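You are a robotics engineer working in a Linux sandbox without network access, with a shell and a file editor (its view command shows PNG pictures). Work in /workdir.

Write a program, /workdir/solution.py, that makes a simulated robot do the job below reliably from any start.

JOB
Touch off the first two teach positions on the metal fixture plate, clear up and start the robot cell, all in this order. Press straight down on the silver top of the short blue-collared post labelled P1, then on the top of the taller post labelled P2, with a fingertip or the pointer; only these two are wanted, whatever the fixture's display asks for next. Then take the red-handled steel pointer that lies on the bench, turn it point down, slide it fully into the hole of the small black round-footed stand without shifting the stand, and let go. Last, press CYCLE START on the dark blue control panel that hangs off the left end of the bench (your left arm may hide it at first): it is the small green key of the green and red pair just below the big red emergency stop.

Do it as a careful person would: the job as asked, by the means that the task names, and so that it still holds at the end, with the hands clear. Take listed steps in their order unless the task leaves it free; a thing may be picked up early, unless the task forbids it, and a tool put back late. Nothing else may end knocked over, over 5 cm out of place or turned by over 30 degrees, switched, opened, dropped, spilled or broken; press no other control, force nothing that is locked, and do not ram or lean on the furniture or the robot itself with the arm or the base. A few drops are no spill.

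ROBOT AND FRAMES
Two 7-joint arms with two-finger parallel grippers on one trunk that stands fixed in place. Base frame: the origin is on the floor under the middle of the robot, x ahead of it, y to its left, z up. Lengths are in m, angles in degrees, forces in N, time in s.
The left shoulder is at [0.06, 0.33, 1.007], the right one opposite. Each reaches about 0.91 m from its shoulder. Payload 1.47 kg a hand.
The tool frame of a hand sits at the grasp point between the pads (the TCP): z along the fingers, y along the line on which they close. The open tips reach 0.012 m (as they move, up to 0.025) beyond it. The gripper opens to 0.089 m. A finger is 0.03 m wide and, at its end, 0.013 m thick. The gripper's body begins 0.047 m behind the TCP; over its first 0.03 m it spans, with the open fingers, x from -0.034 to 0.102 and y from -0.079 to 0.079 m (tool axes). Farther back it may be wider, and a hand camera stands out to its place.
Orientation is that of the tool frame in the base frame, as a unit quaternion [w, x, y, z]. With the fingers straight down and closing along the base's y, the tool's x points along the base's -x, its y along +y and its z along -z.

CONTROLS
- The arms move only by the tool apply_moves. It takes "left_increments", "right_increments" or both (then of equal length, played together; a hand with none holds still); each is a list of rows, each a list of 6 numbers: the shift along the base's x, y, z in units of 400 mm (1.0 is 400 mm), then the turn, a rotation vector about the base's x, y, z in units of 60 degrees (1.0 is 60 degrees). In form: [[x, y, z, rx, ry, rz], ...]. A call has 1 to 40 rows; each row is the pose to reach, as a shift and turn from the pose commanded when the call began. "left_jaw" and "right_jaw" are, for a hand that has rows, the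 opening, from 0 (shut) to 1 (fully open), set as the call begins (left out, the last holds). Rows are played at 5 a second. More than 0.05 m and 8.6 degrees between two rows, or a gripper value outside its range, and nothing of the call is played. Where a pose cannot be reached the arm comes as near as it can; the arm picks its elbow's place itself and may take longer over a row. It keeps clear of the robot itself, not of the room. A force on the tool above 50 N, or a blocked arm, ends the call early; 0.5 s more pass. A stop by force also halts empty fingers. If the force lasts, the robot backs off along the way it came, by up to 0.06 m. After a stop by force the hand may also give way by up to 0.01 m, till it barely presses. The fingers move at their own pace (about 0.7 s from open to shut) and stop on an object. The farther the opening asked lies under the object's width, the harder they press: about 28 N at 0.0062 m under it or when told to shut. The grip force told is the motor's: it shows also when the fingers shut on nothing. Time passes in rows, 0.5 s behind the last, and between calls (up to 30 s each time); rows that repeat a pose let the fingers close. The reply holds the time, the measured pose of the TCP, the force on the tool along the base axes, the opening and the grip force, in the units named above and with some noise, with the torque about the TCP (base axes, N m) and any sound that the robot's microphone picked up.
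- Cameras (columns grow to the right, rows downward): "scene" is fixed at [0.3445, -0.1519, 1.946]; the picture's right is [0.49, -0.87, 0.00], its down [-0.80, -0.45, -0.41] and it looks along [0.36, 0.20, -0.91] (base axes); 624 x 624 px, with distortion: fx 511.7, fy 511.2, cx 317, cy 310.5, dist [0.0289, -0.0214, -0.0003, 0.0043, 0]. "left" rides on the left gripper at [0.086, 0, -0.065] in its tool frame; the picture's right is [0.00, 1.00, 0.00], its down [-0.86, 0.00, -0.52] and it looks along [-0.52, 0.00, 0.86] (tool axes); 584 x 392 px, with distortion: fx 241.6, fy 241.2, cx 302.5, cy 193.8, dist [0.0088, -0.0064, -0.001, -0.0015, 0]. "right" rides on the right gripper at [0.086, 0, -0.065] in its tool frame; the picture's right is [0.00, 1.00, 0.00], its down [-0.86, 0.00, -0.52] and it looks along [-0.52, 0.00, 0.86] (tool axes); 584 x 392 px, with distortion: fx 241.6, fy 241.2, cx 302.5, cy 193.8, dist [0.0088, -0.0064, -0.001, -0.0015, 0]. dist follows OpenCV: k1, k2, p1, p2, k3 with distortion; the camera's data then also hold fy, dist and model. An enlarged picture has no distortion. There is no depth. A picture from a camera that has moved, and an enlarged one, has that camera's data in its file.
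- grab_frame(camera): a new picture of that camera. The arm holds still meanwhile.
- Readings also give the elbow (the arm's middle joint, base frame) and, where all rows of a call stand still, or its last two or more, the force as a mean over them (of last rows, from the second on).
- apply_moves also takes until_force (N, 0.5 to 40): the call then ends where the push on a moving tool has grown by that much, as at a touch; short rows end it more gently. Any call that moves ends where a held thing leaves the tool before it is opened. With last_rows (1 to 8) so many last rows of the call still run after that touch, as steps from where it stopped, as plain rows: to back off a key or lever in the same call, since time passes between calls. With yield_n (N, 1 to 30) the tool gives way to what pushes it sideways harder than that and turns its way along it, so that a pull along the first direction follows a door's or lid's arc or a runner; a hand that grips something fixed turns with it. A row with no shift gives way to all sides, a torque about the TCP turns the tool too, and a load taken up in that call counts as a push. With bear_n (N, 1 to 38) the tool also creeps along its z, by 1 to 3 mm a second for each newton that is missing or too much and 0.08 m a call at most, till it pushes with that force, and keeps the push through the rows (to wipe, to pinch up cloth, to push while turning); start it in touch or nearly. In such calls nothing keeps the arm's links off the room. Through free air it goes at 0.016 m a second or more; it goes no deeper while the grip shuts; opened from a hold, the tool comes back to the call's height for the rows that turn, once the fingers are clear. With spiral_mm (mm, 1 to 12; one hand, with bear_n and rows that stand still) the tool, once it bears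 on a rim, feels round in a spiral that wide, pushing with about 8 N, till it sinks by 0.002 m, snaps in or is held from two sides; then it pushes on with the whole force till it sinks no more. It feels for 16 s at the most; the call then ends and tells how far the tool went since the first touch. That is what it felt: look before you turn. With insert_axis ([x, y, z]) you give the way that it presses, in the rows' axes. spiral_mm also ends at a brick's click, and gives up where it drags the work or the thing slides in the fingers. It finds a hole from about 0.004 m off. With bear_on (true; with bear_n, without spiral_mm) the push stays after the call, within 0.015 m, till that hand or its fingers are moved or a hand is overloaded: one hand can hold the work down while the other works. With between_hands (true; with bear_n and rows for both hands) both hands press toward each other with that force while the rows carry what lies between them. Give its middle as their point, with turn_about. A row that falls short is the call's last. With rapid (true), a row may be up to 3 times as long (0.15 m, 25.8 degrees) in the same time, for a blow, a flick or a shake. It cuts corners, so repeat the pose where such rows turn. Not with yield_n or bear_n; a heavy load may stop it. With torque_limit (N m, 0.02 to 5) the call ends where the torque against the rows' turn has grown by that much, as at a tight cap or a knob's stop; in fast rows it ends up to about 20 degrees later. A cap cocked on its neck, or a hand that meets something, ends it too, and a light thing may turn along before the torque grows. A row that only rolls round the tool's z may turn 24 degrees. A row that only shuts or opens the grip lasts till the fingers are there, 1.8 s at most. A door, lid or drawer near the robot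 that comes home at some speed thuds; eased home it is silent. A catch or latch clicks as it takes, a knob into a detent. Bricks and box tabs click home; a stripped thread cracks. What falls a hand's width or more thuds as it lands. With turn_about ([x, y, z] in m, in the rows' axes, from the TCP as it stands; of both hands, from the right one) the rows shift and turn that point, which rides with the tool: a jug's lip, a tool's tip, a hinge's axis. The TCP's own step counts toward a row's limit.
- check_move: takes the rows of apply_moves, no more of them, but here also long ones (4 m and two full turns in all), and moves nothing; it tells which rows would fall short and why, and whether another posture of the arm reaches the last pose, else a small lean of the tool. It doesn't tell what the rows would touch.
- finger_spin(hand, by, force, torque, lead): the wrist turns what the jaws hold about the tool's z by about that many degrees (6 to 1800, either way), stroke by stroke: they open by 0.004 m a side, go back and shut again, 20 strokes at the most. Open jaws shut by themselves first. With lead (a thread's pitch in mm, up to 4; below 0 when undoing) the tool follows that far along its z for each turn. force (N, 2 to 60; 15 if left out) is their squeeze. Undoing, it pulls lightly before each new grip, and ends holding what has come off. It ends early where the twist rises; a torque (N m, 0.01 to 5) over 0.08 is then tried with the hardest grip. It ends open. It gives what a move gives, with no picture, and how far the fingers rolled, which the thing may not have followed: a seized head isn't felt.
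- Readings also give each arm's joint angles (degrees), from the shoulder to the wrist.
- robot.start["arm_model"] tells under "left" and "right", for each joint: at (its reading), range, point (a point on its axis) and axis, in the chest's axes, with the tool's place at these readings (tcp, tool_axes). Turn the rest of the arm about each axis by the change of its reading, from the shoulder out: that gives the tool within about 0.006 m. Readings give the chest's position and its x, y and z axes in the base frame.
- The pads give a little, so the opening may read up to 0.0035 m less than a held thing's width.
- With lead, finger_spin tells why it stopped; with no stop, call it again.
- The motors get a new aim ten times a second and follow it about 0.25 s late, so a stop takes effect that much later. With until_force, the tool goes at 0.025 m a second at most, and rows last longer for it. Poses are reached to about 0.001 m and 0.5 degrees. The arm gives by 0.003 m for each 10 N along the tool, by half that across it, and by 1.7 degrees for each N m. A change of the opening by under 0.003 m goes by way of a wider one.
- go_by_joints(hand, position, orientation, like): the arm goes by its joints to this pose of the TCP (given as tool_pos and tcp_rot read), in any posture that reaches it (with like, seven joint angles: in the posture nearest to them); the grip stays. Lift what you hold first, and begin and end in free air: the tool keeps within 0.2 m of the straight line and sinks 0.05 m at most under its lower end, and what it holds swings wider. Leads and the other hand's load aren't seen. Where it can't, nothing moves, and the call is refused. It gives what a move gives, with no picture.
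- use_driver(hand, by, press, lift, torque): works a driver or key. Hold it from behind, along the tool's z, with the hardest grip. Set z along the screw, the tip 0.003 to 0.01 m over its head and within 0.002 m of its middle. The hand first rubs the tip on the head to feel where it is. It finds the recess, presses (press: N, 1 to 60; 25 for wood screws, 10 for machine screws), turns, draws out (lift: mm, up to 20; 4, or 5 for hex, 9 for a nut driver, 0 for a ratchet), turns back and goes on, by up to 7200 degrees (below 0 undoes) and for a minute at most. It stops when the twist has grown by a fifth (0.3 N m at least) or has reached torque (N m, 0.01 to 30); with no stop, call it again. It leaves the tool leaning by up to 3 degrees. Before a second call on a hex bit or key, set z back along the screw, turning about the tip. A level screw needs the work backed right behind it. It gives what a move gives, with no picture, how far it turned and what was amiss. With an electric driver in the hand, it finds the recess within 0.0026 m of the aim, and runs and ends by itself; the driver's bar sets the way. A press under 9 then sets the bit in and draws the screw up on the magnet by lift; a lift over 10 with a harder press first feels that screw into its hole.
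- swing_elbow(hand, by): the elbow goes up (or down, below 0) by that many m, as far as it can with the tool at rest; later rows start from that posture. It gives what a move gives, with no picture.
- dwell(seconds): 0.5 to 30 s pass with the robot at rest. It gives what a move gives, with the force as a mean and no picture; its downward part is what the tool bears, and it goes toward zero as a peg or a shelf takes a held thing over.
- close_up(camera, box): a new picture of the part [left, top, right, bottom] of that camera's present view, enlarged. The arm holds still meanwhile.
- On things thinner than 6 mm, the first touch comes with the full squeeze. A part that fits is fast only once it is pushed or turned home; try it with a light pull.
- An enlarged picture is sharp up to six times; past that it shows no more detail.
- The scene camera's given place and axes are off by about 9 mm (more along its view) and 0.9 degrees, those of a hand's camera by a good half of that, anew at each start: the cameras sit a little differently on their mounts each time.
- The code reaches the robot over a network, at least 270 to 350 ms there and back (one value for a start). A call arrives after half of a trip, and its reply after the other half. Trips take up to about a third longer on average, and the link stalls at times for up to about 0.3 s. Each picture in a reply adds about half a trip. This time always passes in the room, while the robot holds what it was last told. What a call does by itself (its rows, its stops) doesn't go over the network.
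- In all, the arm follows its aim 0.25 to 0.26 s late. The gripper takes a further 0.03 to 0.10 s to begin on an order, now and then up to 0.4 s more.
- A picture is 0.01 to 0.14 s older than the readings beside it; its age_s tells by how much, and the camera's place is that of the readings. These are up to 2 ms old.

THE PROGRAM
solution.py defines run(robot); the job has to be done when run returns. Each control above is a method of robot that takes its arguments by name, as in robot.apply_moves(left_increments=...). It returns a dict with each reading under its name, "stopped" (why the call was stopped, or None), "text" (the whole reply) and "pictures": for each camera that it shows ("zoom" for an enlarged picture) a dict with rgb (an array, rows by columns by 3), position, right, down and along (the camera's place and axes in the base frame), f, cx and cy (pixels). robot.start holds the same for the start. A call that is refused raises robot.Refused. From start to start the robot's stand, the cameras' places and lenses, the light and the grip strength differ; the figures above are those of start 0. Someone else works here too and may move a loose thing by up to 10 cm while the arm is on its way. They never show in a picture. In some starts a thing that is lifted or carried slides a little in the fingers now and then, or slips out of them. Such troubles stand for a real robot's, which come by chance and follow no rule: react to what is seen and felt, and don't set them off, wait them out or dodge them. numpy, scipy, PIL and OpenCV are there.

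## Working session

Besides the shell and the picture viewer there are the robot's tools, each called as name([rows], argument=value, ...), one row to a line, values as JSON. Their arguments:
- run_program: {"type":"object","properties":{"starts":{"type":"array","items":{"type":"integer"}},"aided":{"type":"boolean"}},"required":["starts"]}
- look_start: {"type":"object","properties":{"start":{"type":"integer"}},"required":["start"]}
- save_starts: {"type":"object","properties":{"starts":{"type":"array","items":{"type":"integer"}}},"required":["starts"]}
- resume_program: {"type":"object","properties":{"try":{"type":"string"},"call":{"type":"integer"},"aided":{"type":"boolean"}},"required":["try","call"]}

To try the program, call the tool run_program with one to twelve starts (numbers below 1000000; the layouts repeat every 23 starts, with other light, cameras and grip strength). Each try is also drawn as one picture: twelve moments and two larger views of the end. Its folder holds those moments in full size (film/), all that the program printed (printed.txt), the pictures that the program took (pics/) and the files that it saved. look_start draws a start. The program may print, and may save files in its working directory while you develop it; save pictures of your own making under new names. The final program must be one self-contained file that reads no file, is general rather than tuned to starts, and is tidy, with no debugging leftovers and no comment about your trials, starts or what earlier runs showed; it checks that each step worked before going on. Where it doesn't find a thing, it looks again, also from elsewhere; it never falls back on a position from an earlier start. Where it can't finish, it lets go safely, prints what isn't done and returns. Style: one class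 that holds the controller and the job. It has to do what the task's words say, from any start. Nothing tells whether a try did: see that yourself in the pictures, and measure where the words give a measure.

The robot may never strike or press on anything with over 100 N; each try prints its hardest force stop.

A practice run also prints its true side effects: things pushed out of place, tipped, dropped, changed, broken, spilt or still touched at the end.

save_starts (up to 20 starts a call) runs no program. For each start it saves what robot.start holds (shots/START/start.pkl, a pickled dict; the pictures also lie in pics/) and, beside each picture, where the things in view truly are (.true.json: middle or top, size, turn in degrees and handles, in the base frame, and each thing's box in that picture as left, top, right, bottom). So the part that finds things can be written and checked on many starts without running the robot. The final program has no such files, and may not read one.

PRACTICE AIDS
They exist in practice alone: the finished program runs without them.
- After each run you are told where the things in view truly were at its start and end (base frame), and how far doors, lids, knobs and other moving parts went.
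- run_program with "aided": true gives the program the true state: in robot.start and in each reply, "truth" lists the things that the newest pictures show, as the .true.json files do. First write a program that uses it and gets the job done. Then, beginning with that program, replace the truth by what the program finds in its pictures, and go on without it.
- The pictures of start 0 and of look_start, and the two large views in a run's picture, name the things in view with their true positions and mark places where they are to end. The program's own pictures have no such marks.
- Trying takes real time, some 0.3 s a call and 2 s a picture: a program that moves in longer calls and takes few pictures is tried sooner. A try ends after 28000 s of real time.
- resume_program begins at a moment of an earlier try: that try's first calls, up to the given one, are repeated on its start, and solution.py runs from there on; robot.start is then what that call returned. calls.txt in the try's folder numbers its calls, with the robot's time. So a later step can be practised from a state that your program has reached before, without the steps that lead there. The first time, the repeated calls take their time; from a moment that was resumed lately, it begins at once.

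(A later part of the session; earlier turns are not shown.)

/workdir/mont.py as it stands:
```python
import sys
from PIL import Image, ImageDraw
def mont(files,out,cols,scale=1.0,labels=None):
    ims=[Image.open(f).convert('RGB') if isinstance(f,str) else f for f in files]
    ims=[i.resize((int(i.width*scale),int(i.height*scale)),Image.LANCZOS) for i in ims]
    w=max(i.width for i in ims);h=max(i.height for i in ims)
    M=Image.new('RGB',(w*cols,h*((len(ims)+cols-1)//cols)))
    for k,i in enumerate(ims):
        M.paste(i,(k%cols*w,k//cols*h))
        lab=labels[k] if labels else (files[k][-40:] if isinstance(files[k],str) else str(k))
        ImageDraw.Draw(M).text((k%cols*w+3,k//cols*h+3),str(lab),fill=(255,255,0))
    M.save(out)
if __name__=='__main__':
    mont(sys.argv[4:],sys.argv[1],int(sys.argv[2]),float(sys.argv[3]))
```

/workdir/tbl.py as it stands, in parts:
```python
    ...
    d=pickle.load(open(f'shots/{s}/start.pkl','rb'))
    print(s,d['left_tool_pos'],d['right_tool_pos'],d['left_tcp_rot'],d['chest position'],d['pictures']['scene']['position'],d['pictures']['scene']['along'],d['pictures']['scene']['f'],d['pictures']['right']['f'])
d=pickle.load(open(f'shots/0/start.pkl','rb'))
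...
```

View /workdir/v/a.png

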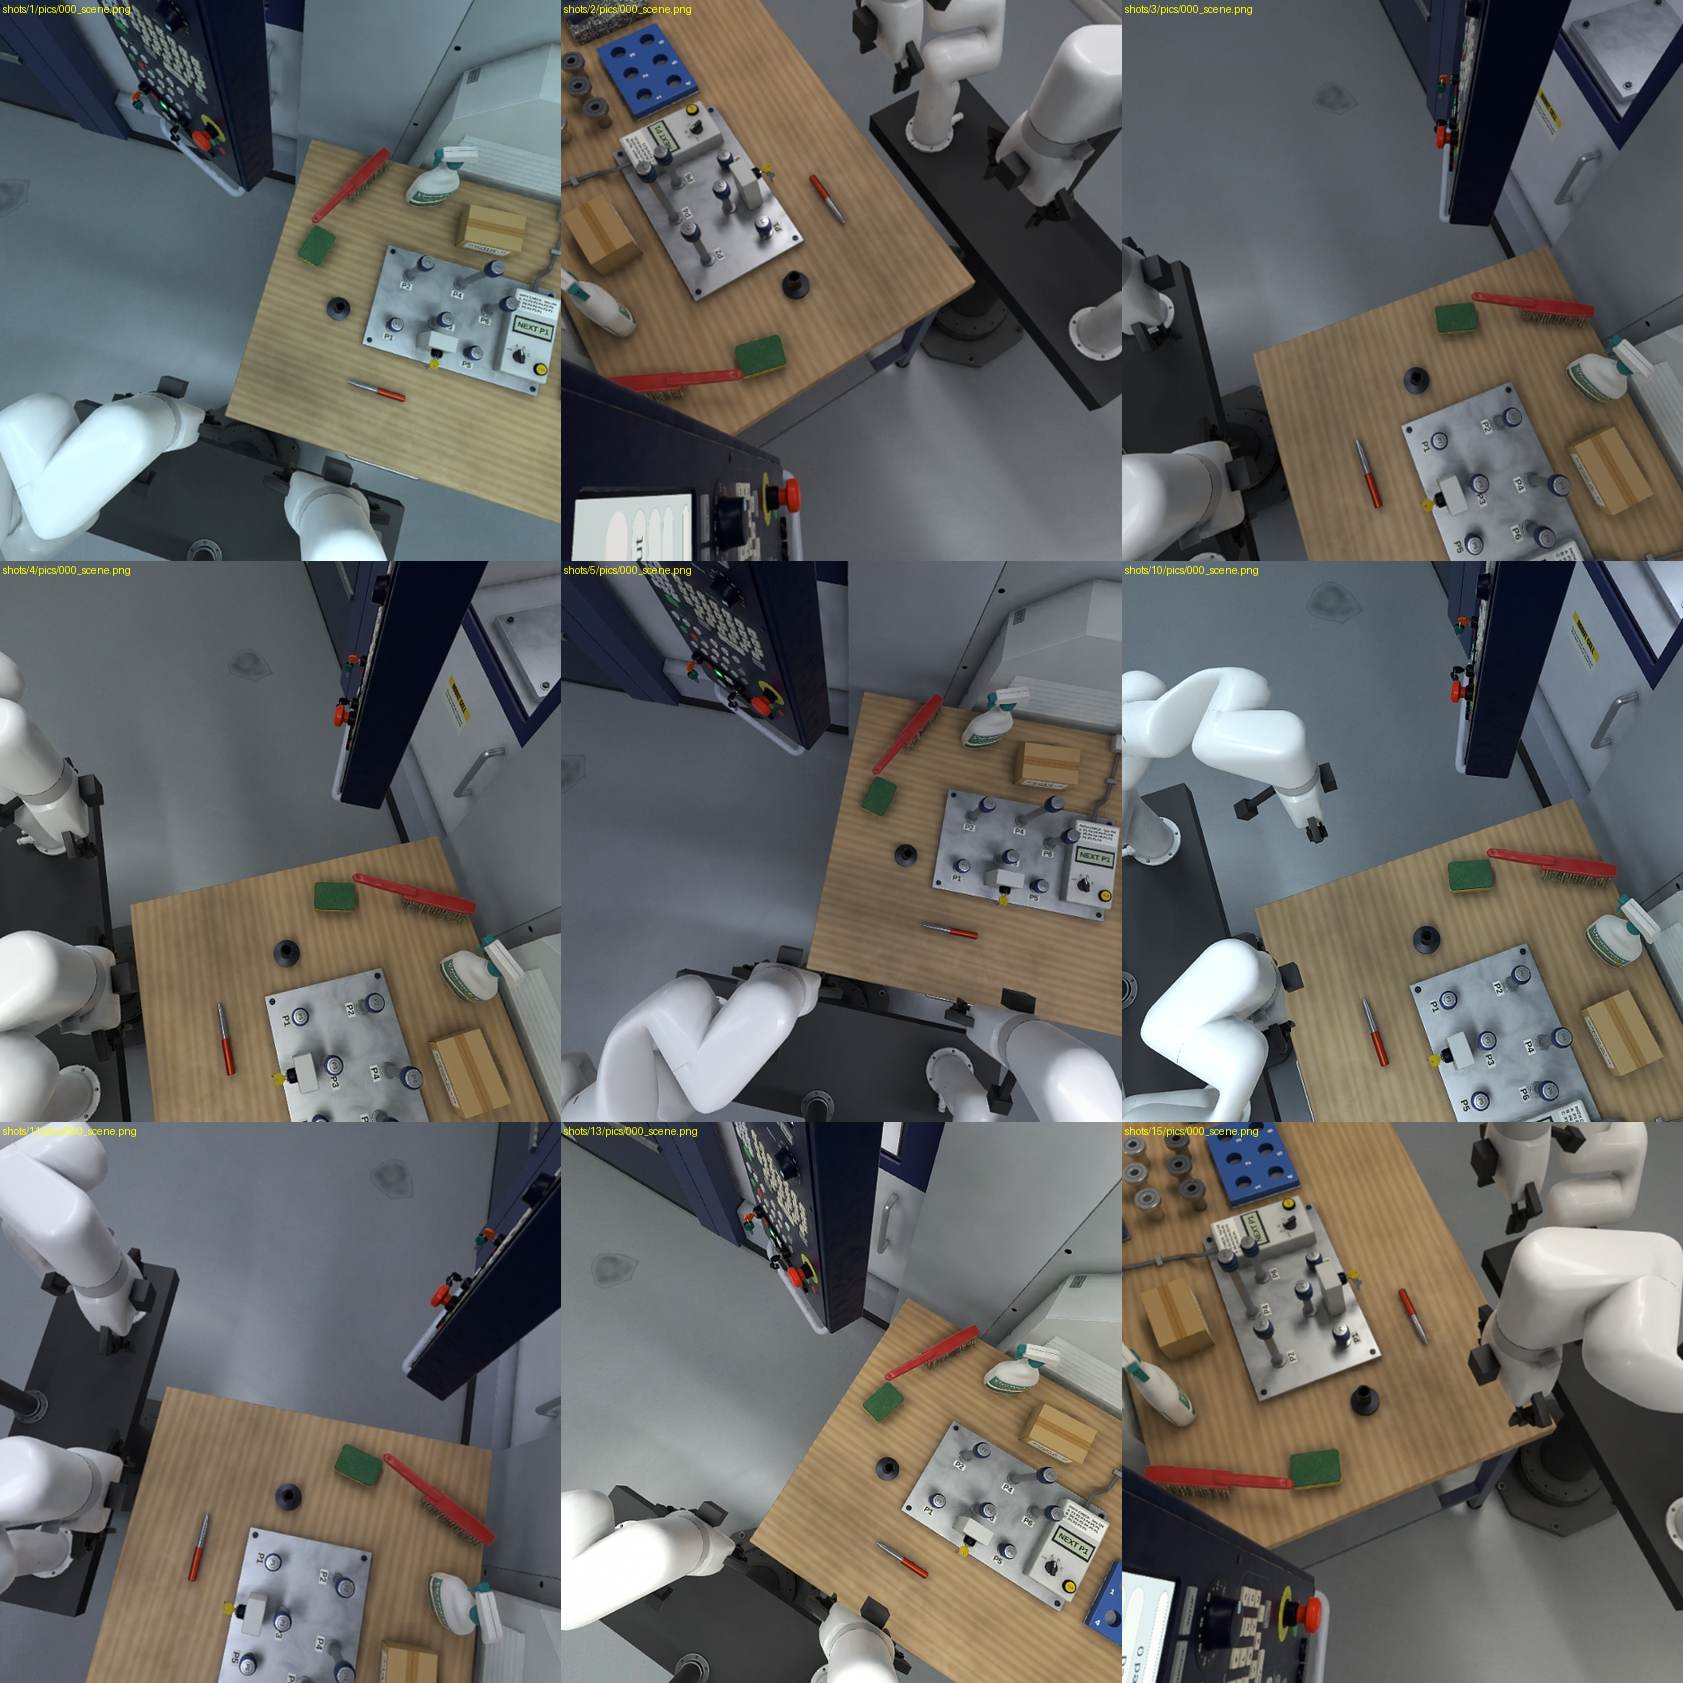

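View /workdir/v/b.png

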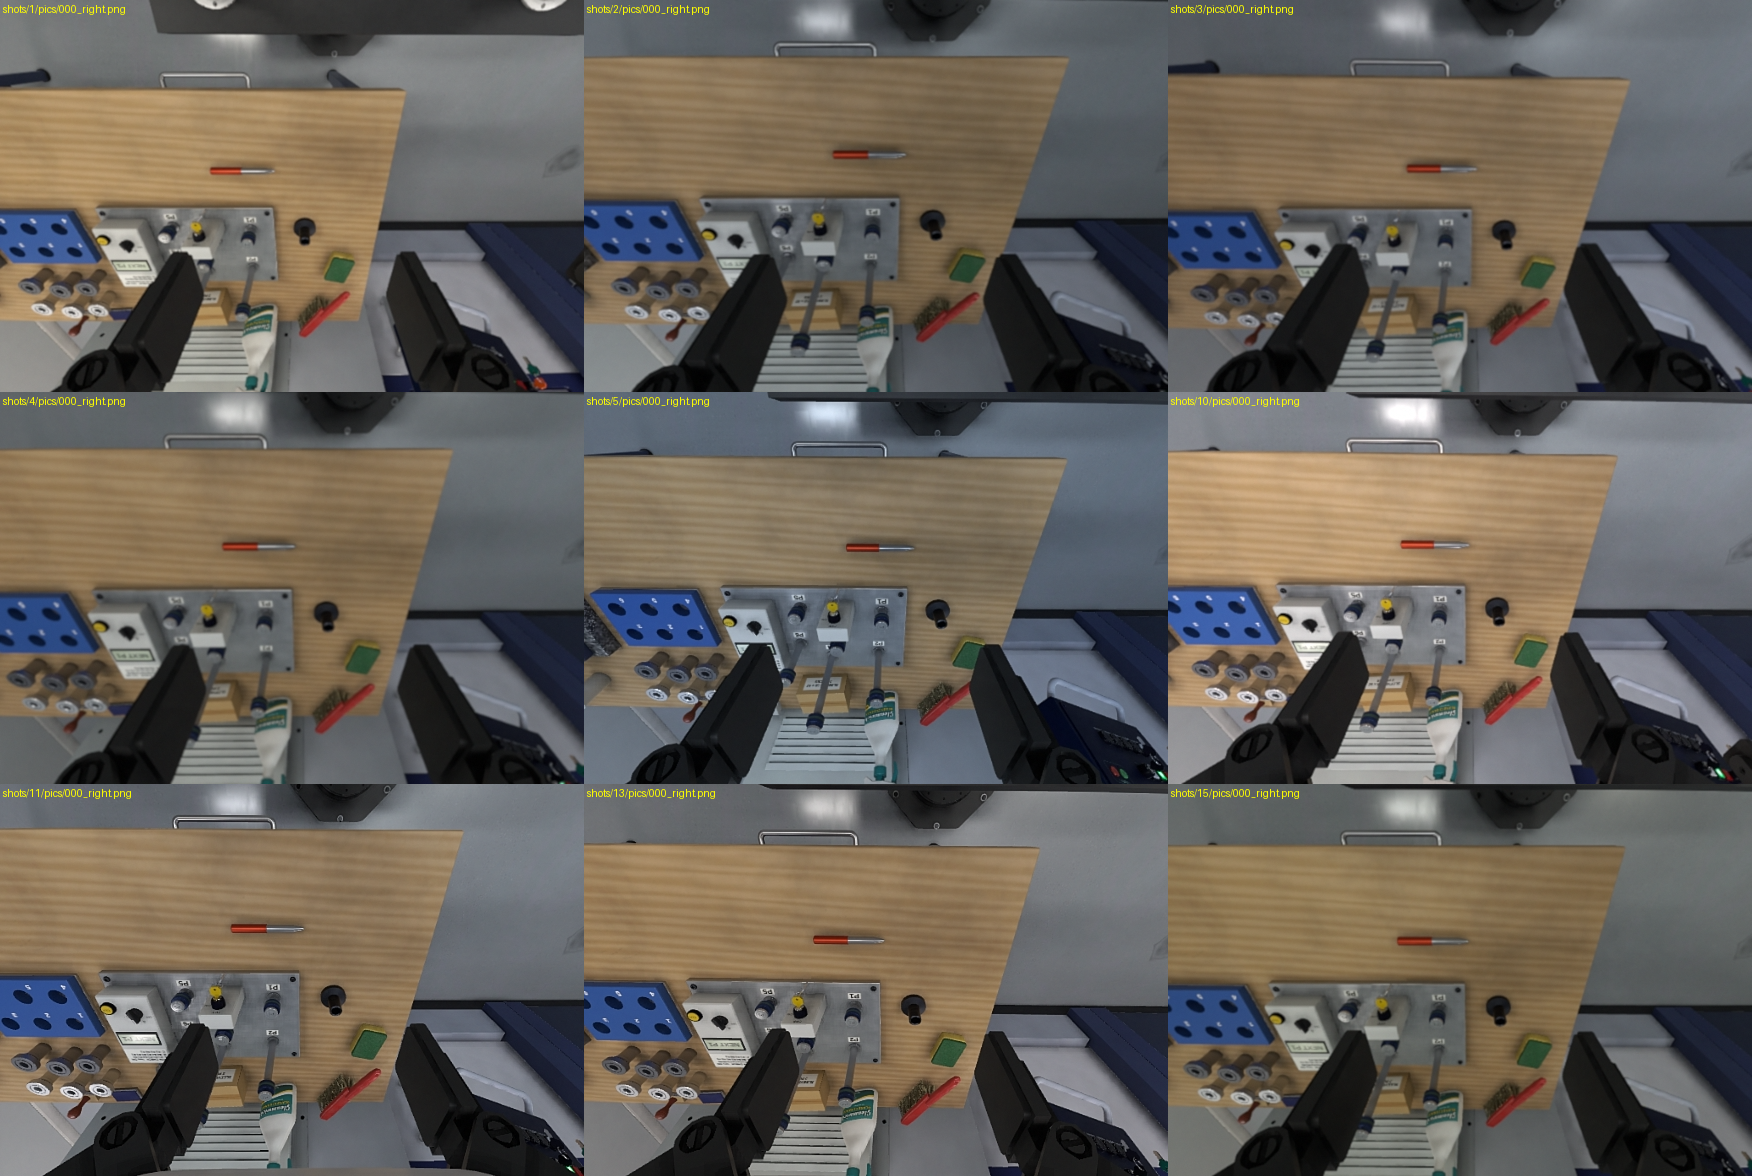

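```bash
cd /workdir; cat > kin.py <<'E'
import numpy as np, pickle
from scipy.spatial.transform import Rotation as Rot
from scipy.optimize import least_squares
def unit(v):
    v=np.asarray(v,float); return v/np.linalg.norm(v)
def frame(z,x):
    z=unit(z); x=np.asarray(x,float); x=unit(x-z*(x@z)); return np.column_stack([x,np.cross(z,x),z])
class Kin:
    def __init__(s,start,hand):
        m=start['arm_model'][hand]
        s.at=np.array(m['at']); s.rng=np.array(m['range']); s.pt=np.array(m['point'])+start['chest position']; s.ax=np.array([unit(a) for a in m['axis']])
        s.tcp=np.array(m['tcp'])+start['chest position']; s.R=Rot.from_matrix(np.array(m['tool_axes']).T).as_matrix()
    def fk(s,q):
        R=np.eye(3);t=np.zeros(3);P=[];A=[]
        Rs=Rot.from_rotvec(s.ax*np.radians(q-s.at)[:,None]).as_matrix()
        for i in range(7):
            P.append(R@s.pt[i]+t);A.append(R@s.ax[i])
            t=t+R@(s.pt[i]-Rs[i]@s.pt[i]);R=R@Rs[i]
        return R@s.tcp+t,R@s.R,np.array(P),np.array(A)
    def ik(s,p,R,q0,it=100):
        q=np.array(q0,float)
        for _ in range(it):
            a,B,P,A=s.fk(q)
            e=np.r_[p-a,0.3*Rot.from_matrix(R@B.T).as_rotvec()]
            if np.linalg.norm(e)<1e-4: break
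            J=np.vstack([np.cross(A,a-P).T,0.3*A.T])
            dq=J.T@np.linalg.solve(J@J.T+1e-4*np.eye(6),e)
            dq*=min(1,0.2/np.abs(dq).max())
            q=np.clip(q+np.degrees(dq),s.rng[:,0]+2,s.rng[:,1]-2)
        return q,np.linalg.norm(e)
if __name__=='__main__':
    np.set_printoptions(precision=3,suppress=True,linewidth=200)
    st=pickle.load(open('shots/0/start.pkl','rb'))
    L,Rr=Kin(st,'left'),Kin(st,'right')
    print(Rr.fk(Rr.at)[2])
    for name,K,p,R in [('P1',Rr,[.645,-.24,.945],frame([0,0,-1],[-1,0,0])),('P2',Rr,[.785,-.25,1.045],frame([0,0,-1],[-1,0,0])),('P2up',Rr,[.785,-.25,1.1],frame([0,0,-1],[-1,0,0])),
        ('P2t',Rr,[.785,-.25,1.1],frame([0.2,0,-1],[-1,0,0])),
        ('key',L,[.86,.284,1.118],frame([.9,-.44,0],[0,0,-1])),('key',L,[.86,.284,1.118],frame([.9,-.44,0],[0,0,1])),('key',L,[.86,.284,1.118],frame([1,0,0],[0,0,-1]))]:
        q,e=K.ik(np.array(p),R,K.at,300); print(name,q,e,K.fk(q)[2][[3,5]].ravel())
    import glob
    for s in range(40):
        st=pickle.load(open(f'shots/{s}/start.pkl','rb')); print(s,st['left_joint angles'],st['right_joint angles'])
E
python3 kin.py
```

```text
[[ 0.06  -0.33   1.007]
 [ 0.06  -0.33   1.007]
 [ 0.004 -0.378  1.29 ]
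 [ 0.043 -0.346  1.304]
 [ 0.223 -0.2    1.568]
 [ 0.223 -0.2    1.568]
 [ 0.282 -0.152  1.471]]
P1 [  13.818   24.748   -6.33    87.895    2.866   67.517 -173.   ] 9.913522355369691e-05 [ 0.227 -0.295  1.251  0.57  -0.249  1.192]
P2 [   6.223   54.976    0.331   25.11    -0.263   96.245 -173.   ] 0.052657075532422846 [ 0.329 -0.301  1.132  0.651 -0.265  1.267]
P2up [   6.267   57.55     0.275   12.772   -0.22   103.539 -173.   ] 0.06887088443850864 [ 0.334 -0.3    1.12   0.629 -0.267  1.308]
P2t [   7.013   51.458   -1.151   23.99    -0.308   90.775 -173.   ] 0.030916893275212406 [ 0.32  -0.299  1.149  0.63  -0.262  1.31 ]
key [  15.114  116.    -155.579   99.431  173.      52.525 -173.   ] 0.3561221863190435 [0.34  0.277 0.921 0.531 0.375 1.199]
key [  11.481   34.525  -18.183   79.175  130.139   39.654 -125.912] 2.163664796370278e-05 [0.266 0.305 1.22  0.611 0.337 1.163]
key [ -13.179   34.707   22.13    75.789 -164.893   20.271  -26.651] 2.868412882242402e-06 [0.266 0.358 1.22  0.613 0.318 1.186]
0 [36.1, -3.2, 9.8, 63.6, 0.6, 119.5, -133.8] [40.6, -14.6, -1.3, 68.6, -0.4, 126.0, -140.8]
1 [41.4, -13.0, 2.6, 81.5, 0.6, 111.5, -135.9] [50.8, -20.9, -7.6, 79.8, -3.2, 121.0, -137.9]
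2 [38.3, -15.2, 3.9, 83.5, 1.1, 111.6, -137.5] [73.0, -28.2, -27.9, 89.3, -14.2, 115.4, -138.2]
3 [42.1, -6.9, 2.6, 68.1, 0.4, 118.8, -135.1] [74.0, -24.3, -29.5, 86.8, -12.8, 114.1, -138.6]
4 [40.7, -10.5, 4.3, 79.0, 0.8, 111.4, -134.7] [74.4, -28.2, -28.7, 89.0, -14.5, 115.4, -137.7]
5 [44.5, -14.4, -0.3, 82.8, -0.1, 111.6, -135.9] [86.1, -32.6, -31.5, 83.6, -19.7, 123.4, -132.4]
6 [36.7, -12.5, 4.8, 75.5, 1.2, 117.0, -138.1] [72.6, -28.5, -27.6, 89.6, -14.2, 115.5, -138.3]
7 [41.9, -10.0, 3.6, 78.6, 0.7, 111.4, -134.3] [74.3, -26.7, -29.0, 88.2, -13.9, 114.9, -138.0]
8 [42.6, -12.9, -0.4, 73.9, 0.0, 119.0, -137.7] [71.9, -19.0, -29.4, 83.6, -10.0, 112.8, -140.1]
9 [44.8, -11.6, -1.6, 72.2, -0.4, 119.4, -137.0] [73.8, -24.9, -29.2, 87.2, -13.1, 114.3, -138.5]
10 [24.9, 19.7, 16.3, 41.3, -6.3, 119.6, -142.8] [74.7, -28.0, -28.4, 83.9, -15.0, 120.4, -138.5]
11 [39.8, -15.7, 2.7, 84.0, 0.8, 111.7, -137.4] [73.8, -20.8, -30.3, 84.6, -11.2, 113.2, -139.3]
12 [41.0, -13.8, 2.5, 82.3, 0.6, 111.5, -136.3] [73.9, -31.8, -27.3, 91.1, -15.7, 116.8, -137.0]
13 [35.6, -8.6, 9.6, 77.1, 1.5, 111.4, -134.4] [73.2, -28.6, -27.9, 89.5, -14.4, 115.5, -138.0]
14 [39.8, -10.6, 5.1, 79.1, 0.9, 111.3, -134.8] [52.1, -18.4, -8.9, 71.7, -3.6, 126.4, -138.4]
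15 [27.3, 19.5, 12.1, 41.4, -4.6, 119.4, -143.6] [75.0, -29.7, -28.5, 89.8, -15.3, 116.0, -137.1]
16 [40.5, -4.6, 5.7, 67.2, 0.5, 117.4, -133.6] [74.4, -32.1, -27.4, 91.2, -16.0, 117.0, -136.7]
17 [33.3, -11.2, 9.9, 79.5, 2.1, 111.4, -136.2] [50.4, -20.0, -8.0, 73.0, -3.4, 126.7, -139.1]
18 [40.9, -12.1, 3.4, 80.6, 0.8, 111.4, -135.5] [73.8, -20.8, -30.3, 84.6, -11.2, 113.2, -139.3]
19 [41.2, -12.0, 3.2, 80.5, 0.7, 111.4, -135.4] [41.4, -14.9, -1.5, 70.4, -0.4, 124.5, -140.3]
20 [42.6, -12.8, 1.8, 81.3, 0.4, 111.5, -135.6] [81.2, -29.0, -30.7, 80.7, -17.3, 123.6, -136.0]
21 [52.8, -11.9, -16.4, 79.8, -3.6, 111.5, -144.5] [75.2, -30.5, -28.4, 90.2, -15.6, 116.3, -136.8]
22 [31.5, -13.4, 10.0, 81.6, 2.5, 111.5, -137.8] [78.5, -27.6, -30.4, 82.7, -15.8, 120.7, -137.1]
23 [41.0, -13.9, 2.5, 82.4, 0.6, 111.5, -136.3] [75.9, -32.4, -28.1, 91.1, -16.5, 117.2, -136.1]
24 [41.2, -5.0, 5.3, 68.6, 0.5, 116.3, -133.3] [70.8, -31.4, -25.2, 85.7, -15.2, 122.3, -139.3]
25 [41.2, -8.0, 2.8, 68.9, 0.4, 119.0, -135.8] [47.6, -20.6, -5.9, 78.4, -2.4, 122.1, -139.1]
26 [39.3, -14.8, 2.2, 78.8, 0.6, 116.0, -138.3] [43.4, -18.9, -2.6, 79.6, -1.0, 119.3, -139.5]
27 [41.0, -13.8, 2.5, 82.2, 0.6, 111.5, -136.3] [74.2, -26.8, -28.9, 88.3, -14.0, 114.9, -138.0]
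28 [38.8, -9.7, 3.9, 70.7, 0.8, 118.9, -137.0] [73.8, -24.8, -29.3, 87.1, -13.0, 114.3, -138.5]
29 [36.6, -14.2, 5.6, 82.6, 1.5, 111.6, -137.4] [52.3, -22.0, -8.7, 78.1, -3.9, 123.6, -138.0]
30 [49.0, 15.0, -0.2, 30.8, 0.1, 134.2, -131.1] [73.9, -31.5, -27.4, 91.0, -15.6, 116.7, -137.1]
31 [42.8, -10.3, 2.7, 78.9, 0.6, 111.4, -134.3] [50.0, -19.6, -7.1, 78.2, -2.8, 121.2, -138.1]
32 [34.5, -11.4, -2.1, 80.0, -0.4, 111.4, -147.7] [74.0, -27.1, -28.7, 88.5, -14.0, 115.0, -138.0]
33 [40.6, -8.7, 5.3, 77.2, 0.9, 111.4, -133.8] [50.5, -19.4, -7.9, 73.4, -3.2, 125.7, -138.8]
34 [41.9, -14.7, 1.5, 83.1, 0.4, 111.6, -136.5] [53.9, -23.9, -9.5, 80.2, -4.6, 123.2, -137.4]
35 [36.7, -13.1, 6.2, 81.6, 1.5, 111.4, -136.8] [41.0, -13.0, -1.0, 67.4, -0.2, 125.6, -140.1]
36 [37.3, -14.0, 5.3, 82.4, 1.4, 111.5, -137.1] [67.1, -29.0, -23.7, 80.4, -13.9, 125.7, -142.2]
37 [40.0, -10.3, 5.0, 78.8, 1.0, 111.4, -134.7] [74.7, -26.3, -29.3, 87.9, -13.9, 114.8, -137.9]
38 [42.0, -11.4, 2.8, 80.0, 0.6, 111.4, -135.0] [54.0, -24.5, -9.6, 81.5, -4.7, 122.6, -137.2]
39 [61.7, -12.3, -23.0, 79.6, -5.2, 111.6, -142.8] [74.2, -26.9, -28.9, 88.3, -14.0, 114.9, -138.0]
```

```bash
cd /workdir; cat > exlib.py <<'E'
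import numpy as np, cv2, pickle
from scipy.spatial.transform import Rotation as Rot
np.set_printoptions(precision=4,suppress=True,linewidth=200)
def unit(v):
    v=np.asarray(v,float); return v/np.linalg.norm(v)
def frame(z,x):
    z=unit(z); x=np.asarray(x,float); x=unit(x-z*(x@z)); return np.column_stack([x,np.cross(z,x),z])
def quat(R):
    q=Rot.from_matrix(R).as_quat(); return [float(q[3]),float(q[0]),float(q[1]),float(q[2])]
CAMP=np.array([0.086,0,-0.065]); CAMR=np.column_stack([[0,1,0],unit([-0.856,0,-0.517]),unit([-0.517,0,0.856])])
class X:
    def __init__(s,robot):
        s.r=robot; s.s=dict(robot.start); s.log=[]
    def up(s,r):
        s.s.update(r); return r
    def pose(s,h):
        q=s.s[h+'_tcp_rot']; return np.array(s.s[h+'_tool_pos']),Rot.from_quat([q[1],q[2],q[3],q[0]]).as_matrix()
    def rep(s,h,tag=''):
        print(tag,h,'t',s.s['time'],s.s[h+'_tool_pos'],s.s[h+'_tcp_rot'],'q',s.s[h+'_joint angles'],'F',s.s[h+'_contact_force'],'w',s.s[h+'_gripper_width'],'stop',s.s['stopped'])
    def move(s,h,p,R=None,step=0.04,turn=7,jaw=None,hold=1,**kw):
        p0,R0=s.pose(h); R=R0 if R is None else R
        d=np.array(p)-p0; w=Rot.from_matrix(R@R0.T).as_rotvec(degrees=True)
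        n=min(40-hold,max(1,int(np.ceil(max(np.linalg.norm(d)/step,np.linalg.norm(w)/turn)))))
        rows=[[float(v) for v in np.r_[d/0.4,w/60]*min(1,(i+1)/n)] for i in range(n+hold)]
        a={h+'_increments':rows}
        if jaw is not None: a[h+'_jaw']=jaw
        r=s.up(s.r.apply_moves(**a,**kw)); s.rep(h,'move'); return r
    def joints(s,h,p,R,like=None):
        a=dict(hand=h,position=[float(v) for v in p],orientation=quat(R))
        if like is not None: a['like']=[float(v) for v in like]
        r=s.up(s.r.go_by_joints(**a)); s.rep(h,'joints'); return r
    def keep(s,tag,pic,cam):
        s.log.append(dict(tag=tag,cam=cam,pic=pic,state={k:v for k,v in s.s.items() if k not in('pictures','arm_model')}))
        pickle.dump(s.log,open('log.pkl','wb')); return pic
    def grab(s,cam,tag=''):
        r=s.up(s.r.grab_frame(camera=cam)); return s.keep(tag,r['pictures'][cam],cam)
    def zoom(s,cam,box,tag=''):
        r=s.up(s.r.close_up(camera=cam,box=[int(b) for b in box])); p=r['pictures']['zoom']; print('zoom',box,{k:(v if k!='rgb' else v.shape) for k,v in p.items()}); return s.keep(tag,p,cam)
    def campose(s,h):
        p,R=s.pose(h); return p+R@CAMP,R@CAMR
    def zoomat(s,h,P,half,tag=''):
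        c,R=s.campose(h); v=R.T@(np.array(P)-c); u=241.6*v[:2]/v[2]+[302.5,193.8]
        u=np.clip(u,half,[584-half,392-half])
        return s.zoom(h,np.round([u[0]-half,u[1]-half,u[0]+half,u[1]+half]),tag)
def campose_to_tool(c,target,right):
    z=unit(np.array(target)-c); Rc=frame(z,right); R=Rc@CAMR.T; return np.array(c)-R@CAMP,R
E
cat exlib.py > solution.py; cat >> solution.py <<'E'
def run(robot):
    x=X(robot)
    r=x.move('right',[0.42,-0.25,1.25],frame([0.35,0,-1],[-0.3,1,0]))
    print(r['text']); print(r.keys(), r['pictures'].keys())
    r=x.move('right',[0.50,-0.25,1.2],frame([0.35,0,-1],[0,1,0]))
    x.grab('right','a'); x.grab('scene')
    x.zoomat('right',[.645,-.24,.925],49,'p1')
    x.zoomat('right',[.785,-.25,1.0],49,'p2')
    x.zoomat('right',[.65,-.1,.88],49,'stand')
    x.zoomat('right',[.7,-.35,.9],120,'plate')
    x.zoomat('right',[.48,-.24,.86],60,'pointer')
    x.joints('left',[0.62,0.38,1.17],frame([.9,-.44,0],[0,0,1]),[11,20,-18,79,130,39,-125])
    x.grab('left','k'); x.grab('scene')
    x.zoomat('left',[.88,.274,1.118],49,'key')
    x.zoomat('left',[.88,.274,1.118],20,'key')
    x.move('left',[0.76,0.33,1.10],jaw=0)
    x.grab('left','k2')
    x.zoomat('left',[.88,.274,1.118],49,'key2')
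    x.zoomat('left',x.pose('left')[0],80,'fing')
E
```

```text
(no output)
```

run_program(starts=[0], aided=true)

```text
start 0: the program ran to its end; ended at 19 s after 18 calls; force stops 0; side effects: none; picture: runs/003_start0/film.png
truly, at the start (base frame, m): touch pad one middle [0.645, -0.24, 0.921], slid to -0.0 (shut 0.0, open 0.005); touch pad two middle [0.785, -0.25, 1.021], slid to -0.0 (shut 0.0, open 0.005); teach pointer middle [0.48, -0.242, 0.859], turned 0.0 degrees; pointer stand top [0.65, -0.1, 0.854], turned -90.0 degrees; cycle start key middle [0.88, 0.274, 1.118], slid to -0.0 (shut 0.0, open 0.002)
truly, at the end (base frame, m): touch pad one middle [0.645, -0.24, 0.921], slid to -0.0 (shut 0.0, open 0.005); touch pad two middle [0.785, -0.25, 1.021], slid to -0.0 (shut 0.0, open 0.005); teach pointer middle [0.48, -0.242, 0.859], turned 0.0 degrees; pointer stand top [0.65, -0.1, 0.854], turned -90.0 degrees; cycle start key middle [0.88, 0.274, 1.118], slid to -0.0 (shut 0.0, open 0.002); setup key ring middle [0.884, 0.373, 1.089], turned to 0.0 degrees (shut 0.0, open 360.0); black spare setup key middle [0.884, 0.373, 1.07], turned to -0.0 degrees (shut 0.0, open 80.0); cycle stop key middle [0.868, 0.249, 1.118], slid to -0.0 (shut 0.0, open 0.002); setup key middle [0.899, 0.365, 1.1], turned -116.0 degrees; control emergency stop middle [0.845, 0.271, 1.192], slid to 0.0 (shut 0.0, open 0.006); alarm off button middle [0.888, 0.3, 1.04], slid to -0.0 (shut 0.0, open 0.004); setup key switch middle [0.911, 0.36, 1.1], turned to -0.0 degrees (shut 0.0, open 90.0); lower out button middle [0.903, 0.331, 1.04], slid to -0.0 (shut 0.0, open 0.004); count zero key middle [0.908, 0.331, 1.15], slid to -0.0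 (shut 0.0, open 0.002); feed stop key middle [0.92, 0.357, 1.15], slid to -0.0 (shut 0.0, open 0.002); belt back button middle [0.918, 0.362, 1.04], slid to -0.0 (shut 0.0, open 0.004)
truly, parts that move: touch pad one slides from 0 (shut) to 5 (open) mm: -0 at the start, -0 to -0 on the way, -0 at the end; touch pad two slides from 0 (shut) to 5 (open) mm: -0 at the start, -0 to -0 on the way, -0 at the end; cycle start key slides from 0 (shut) to 2 (open) mm: -0 at the start, -0 to -0 on the way, -0 at the end; fixture key switch turns from 0 (shut) to 90 (open) degrees: 90 at the start, 90 to 90 on the way, 90 at the end; plain spare fixture key turns from 0 (shut) to 80 (open) degrees: 0 at the start, 0 to 0 on the way, 0 at the end; touch pad three slides from 0 (shut) to 5 (open) mm: -0 at the start, -0 to -0 on the way, -0 at the end; touch pad four slides from 0 (shut) to 5 (open) mm: -0 at the start, -0 to -0 on the way, -0 at the end; touch pad five slides from 0 (shut) to 5 (open) mm: -0 at the start, -0 to -0 on the way, -0 at the end
: array([0.9437, 0.0026, 0.3309]), 'down': array([-0.1675, -0.8584,  0.4848]), 'along': array([ 0.2853, -0.513 , -0.8096]), 'f': 965.6, 'cx': -277.6, 'cy': 489.9, 'age_s': 0.032, 'rgb': (391, 584, 3)}
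zoom [280.   0. 378.  98.] {'position': array([ 0.4782, -0.1639,  1.2608]), 'right': array([0.9437, 0.0027, 0.3309]), 'down': array([-0.1675, -0.8585,  0.4848]), 'along': array([ 0.2853, -0.5129, -0.8096]), 'f': 969.8, 'cx': 185.3, 'cy': 775.4, 'age_s': 0.043, 'rgb': (391, 584, 3)}
zoom [230.  45. 470. 285.] {'position': array([ 0.4782, -0.1639,  1.2608]), 'right': array([0.9437, 0.0026, 0.3309]), 'down': array([-0.1676, -0.8585,  0.4848]), 'along': array([ 0.2853, -0.5129, -0.8096]), 'f': 394.1, 'cx': 214.1, 'cy': 242.2, 'age_s': 0.029, 'rgb': (391, 584, 3)}
zoom [155.  47. 275. 167.] {'position': array([ 0.4782, -0.1639,  1.2608]), 'right': array([0.9437, 0.0026, 0.3309]), 'down': array([-0.1676, -0.8585,  0.4848]), 'along': array([ 0.2852, -0.5129, -0.8096]), 'f': 789.9, 'cx': 576.3, 'cy': 478.3, 'age_s': 0.049, 'rgb': (391, 584, 3)}
joints left t 12.4 [0.6201, 0.3807, 1.1692] [0.161, 0.689, -0.157, 0.689] q [52.0, -26.7, -58.8, 127.4, 109.1, 29.2, -137.0] F [-0.3, 0.8, 0.8] w 0.0889 stop None
zoom [241. 105. 339. 203.] {'position': array([0.5626, 0.4084, 1.256 ]), 'right': array([-0.4389, -0.8985,  0.0019]), 'down': array([-0.4652,  0.2255, -0.856 ]), 'along': array([ 0.7688, -0.3766, -0.517 ]), 'f': 965.6, 'cx': 341.7, 'cy': 354.6, 'age_s': 0.04, 'rgb': (391, 584, 3)}
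zoom [270. 134. 310. 174.] {'position': array([0.5626, 0.4084, 1.256 ]), 'right': array([-0.4389, -0.8985,  0.0019]), 'down': array([-0.4653,  0.2255, -0.856 ]), 'along': array([ 0.7687, -0.3766, -0.517 ]), 'f': 2368.1, 'cx': 414.0, 'cy': 585.9, 'age_s': 0.037, 'rgb': (391, 584, 3)}
move left t 16.7 [0.759, 0.3302, 1.1007] [0.16, 0.689, -0.16, 0.689] q [47.9, 30.2, -66.6, 109.9, 138.4, 62.5, -123.0] F [0.0, -0.3, -0.4] w 0.0 stop None
zoom [250.  93. 348. 191.] {'position': array([0.7008, 0.3584, 1.1871]), 'right': array([-0.4393, -0.8984, -0.0005]), 'down': array([-0.4647,  0.2277, -0.8557]), 'along': array([ 0.7688, -0.3757, -0.5175]), 'f': 965.6, 'cx': 305.7, 'cy': 402.5, 'age_s': 0.038, 'rgb': (391, 584, 3)}
zoom [223. 210. 383. 370.] {'position': array([0.7008, 0.3584, 1.187 ]), 'right': array([-0.4393, -0.8984, -0.0006]), 'down': array([-0.4647,  0.2278, -0.8557]), 'along': array([ 0.7688, -0.3757, -0.5176]), 'f': 589.9, 'cx': 290.1, 'cy': -39.6, 'age_s': 0.045, 'rgb': (391, 584, 3)}
```

```bash
cd /workdir; ls runs/003_start0 runs/003_start0/pics; cat runs/003_start0/calls.txt; head -c 2500 runs/003_start0/printed.txt; python3 mont.py v/a.png 3 1 $(ls runs/003_start0/pics/*.png | grep -v scene | tail -12)
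```

```text
runs/003_start0:
calls.txt
film
film.png
log.pkl
pics
printed.txt
solution.py

runs/003_start0/pics:
000_left.json
000_left.png
000_right.json
000_right.png
000_scene.json
000_scene.png
004_right.json
004_right.png
005_scene.json
005_scene.png
006_zoom.json
006_zoom.png
007_zoom.json
007_zoom.png
008_zoom.json
008_zoom.png
009_zoom.json
009_zoom.png
010_zoom.json
010_zoom.png
013_left.json
013_left.png
014_scene.json
014_scene.png
015_zoom.json
015_zoom.png
016_zoom.json
016_zoom.png
018_left.json
018_left.png
019_zoom.json
019_zoom.png
020_zoom.json
020_zoom.png
1 3.2 s apply_moves
2 5.6 s apply_moves
3 6.0 s grab_frame
4 6.5 s grab_frame
5 7.0 s close_up
6 7.5 s close_up
7 8.0 s close_up
8 8.5 s close_up
9 9.1 s close_up
10 12.4 s go_by_joints
11 12.8 s grab_frame
12 13.3 s grab_frame
13 13.8 s close_up
14 14.3 s close_up
15 16.7 s apply_moves
16 17.1 s grab_frame
17 17.6 s close_up
18 18.2 s close_up
move right t 3.2 [0.4198, -0.2502, 1.2495] [0.133, 0.596, 0.785, 0.101] q [20.9, -28.0, -3.0, 102.1, -7.3, 87.5, -88.5] F [0.0, -0.7, 0.6] w 0.0888 stop None
time: 3.2
left_tool_pos: [0.3149, 0.059, 1.2921]
left_tcp_rot: [0.0, 0.0, 1.0, 0.0]
left_contact_force: [-0.4, 0.6, 0.6]
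left_wrist_torque: [-0.01, 0.0, 0.01]
left_gripper_width: 0.0889
left_grasp_force: 0.1
left_joint angles: [36.1, -3.2, 9.8, 63.6, 0.6, 119.5, -133.8]
left_elbow: [0.0824, 0.3016, 1.3058]
right_tool_pos: [0.4198, -0.2502, 1.2495]
right_tcp_rot: [0.133, 0.596, 0.785, 0.101]
right_contact_force: [0.0, -0.7, 0.6]
right_wrist_torque: [-0.01, 0.03, 0.0]
right_gripper_width: 0.0888
right_grasp_force: 0.1
right_joint angles: [20.9, -28.0, -3.0, 102.1, -7.3, 87.5, -88.5]
right_elbow: [-0.0242, -0.3627, 1.292]
right joints allow a turn about the tool's z of: [320.0, -130.0]
chest position: [0.0001, -0.0001, 1.007]
chest axes: [[1.0, 0.0, 0.0], [0.0, 1.0, 0.0], [0.0, 0.0, 1.0]]
dict_keys(['stopped', 'text', 'time', 'left_tool_pos', 'left_tcp_rot', 'left_contact_force', 'left_wrist_torque', 'left_gripper_width', 'left_grasp_force', 'left_joint angles', 'left_elbow', 'right_tool_pos', 'right_tcp_rot', 'right_contact_force', 'right_wrist_torque', 'right_gripper_width', 'right_grasp_force', 'right_joint angles', 'right_elbow', "right joints allow a turn about the tool's z of", 'chest position', 'chest axes', 'truth', 'pictures']) dict_keys([])
move right t 5.6 [0.5002, -0.2498, 1.2005] [0.118, 0.695, 0.699, 0.119] q [17.6, -17.8, -4.2, 102.8, -5.7, 76.1, -76.4] F [0.7, 0.3, 0.8] w 0.0888 stop None
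zoom [284.  60. 382. 158.] {'position': array([ 0.4782, -0.1639,  1.2608]), 'right': array([0.9437, 0.0026, 0.3309]), 'down': array([-0.1675, -0.8585,  0.4848]), 'along': array([ 0.2852, -0.5129, -0.8096]), 'f': 967.3, 'cx': 169.7, 'cy': 534.7, 'age_s': 0.032, 'rgb': (391, 584, 3)}
zoom [396.  71. 494. 169.] {'position': array([ 0.4782, -0.1639,  1.2608]), 'right': array([0.9437, 0.0026, 0.3309]), 'down': array([-0.1675, -0.8584,  0.4848]), 'along': array([ 0.2853, -0.513 , -0.8096]), 'f': 965.6, 'cx': -277.6, 'cy': 489.9, 'age_s': 0.032, 'rgb': (391, 584, 3)}
zoom [280.   0. 378.  98.] {'position': array([ 0.4782, -0.1639,  1.2608]), 'right': array([0.9437, 0.0027, 0.3309]), 'down': array([-0.1675, -0.8585,  0.4848]), 'along': array([ 0.2853, -0.5129, -0.8096]), 'f': 969.8, 'cx': 185.3, 'cy': 775.4, 'age_s': 0.043, 'rgb': (391, 584, 3)}
zoom [230.  45. 470. 285.] {'position': array([ 0.4782, -0.1639,  1
```

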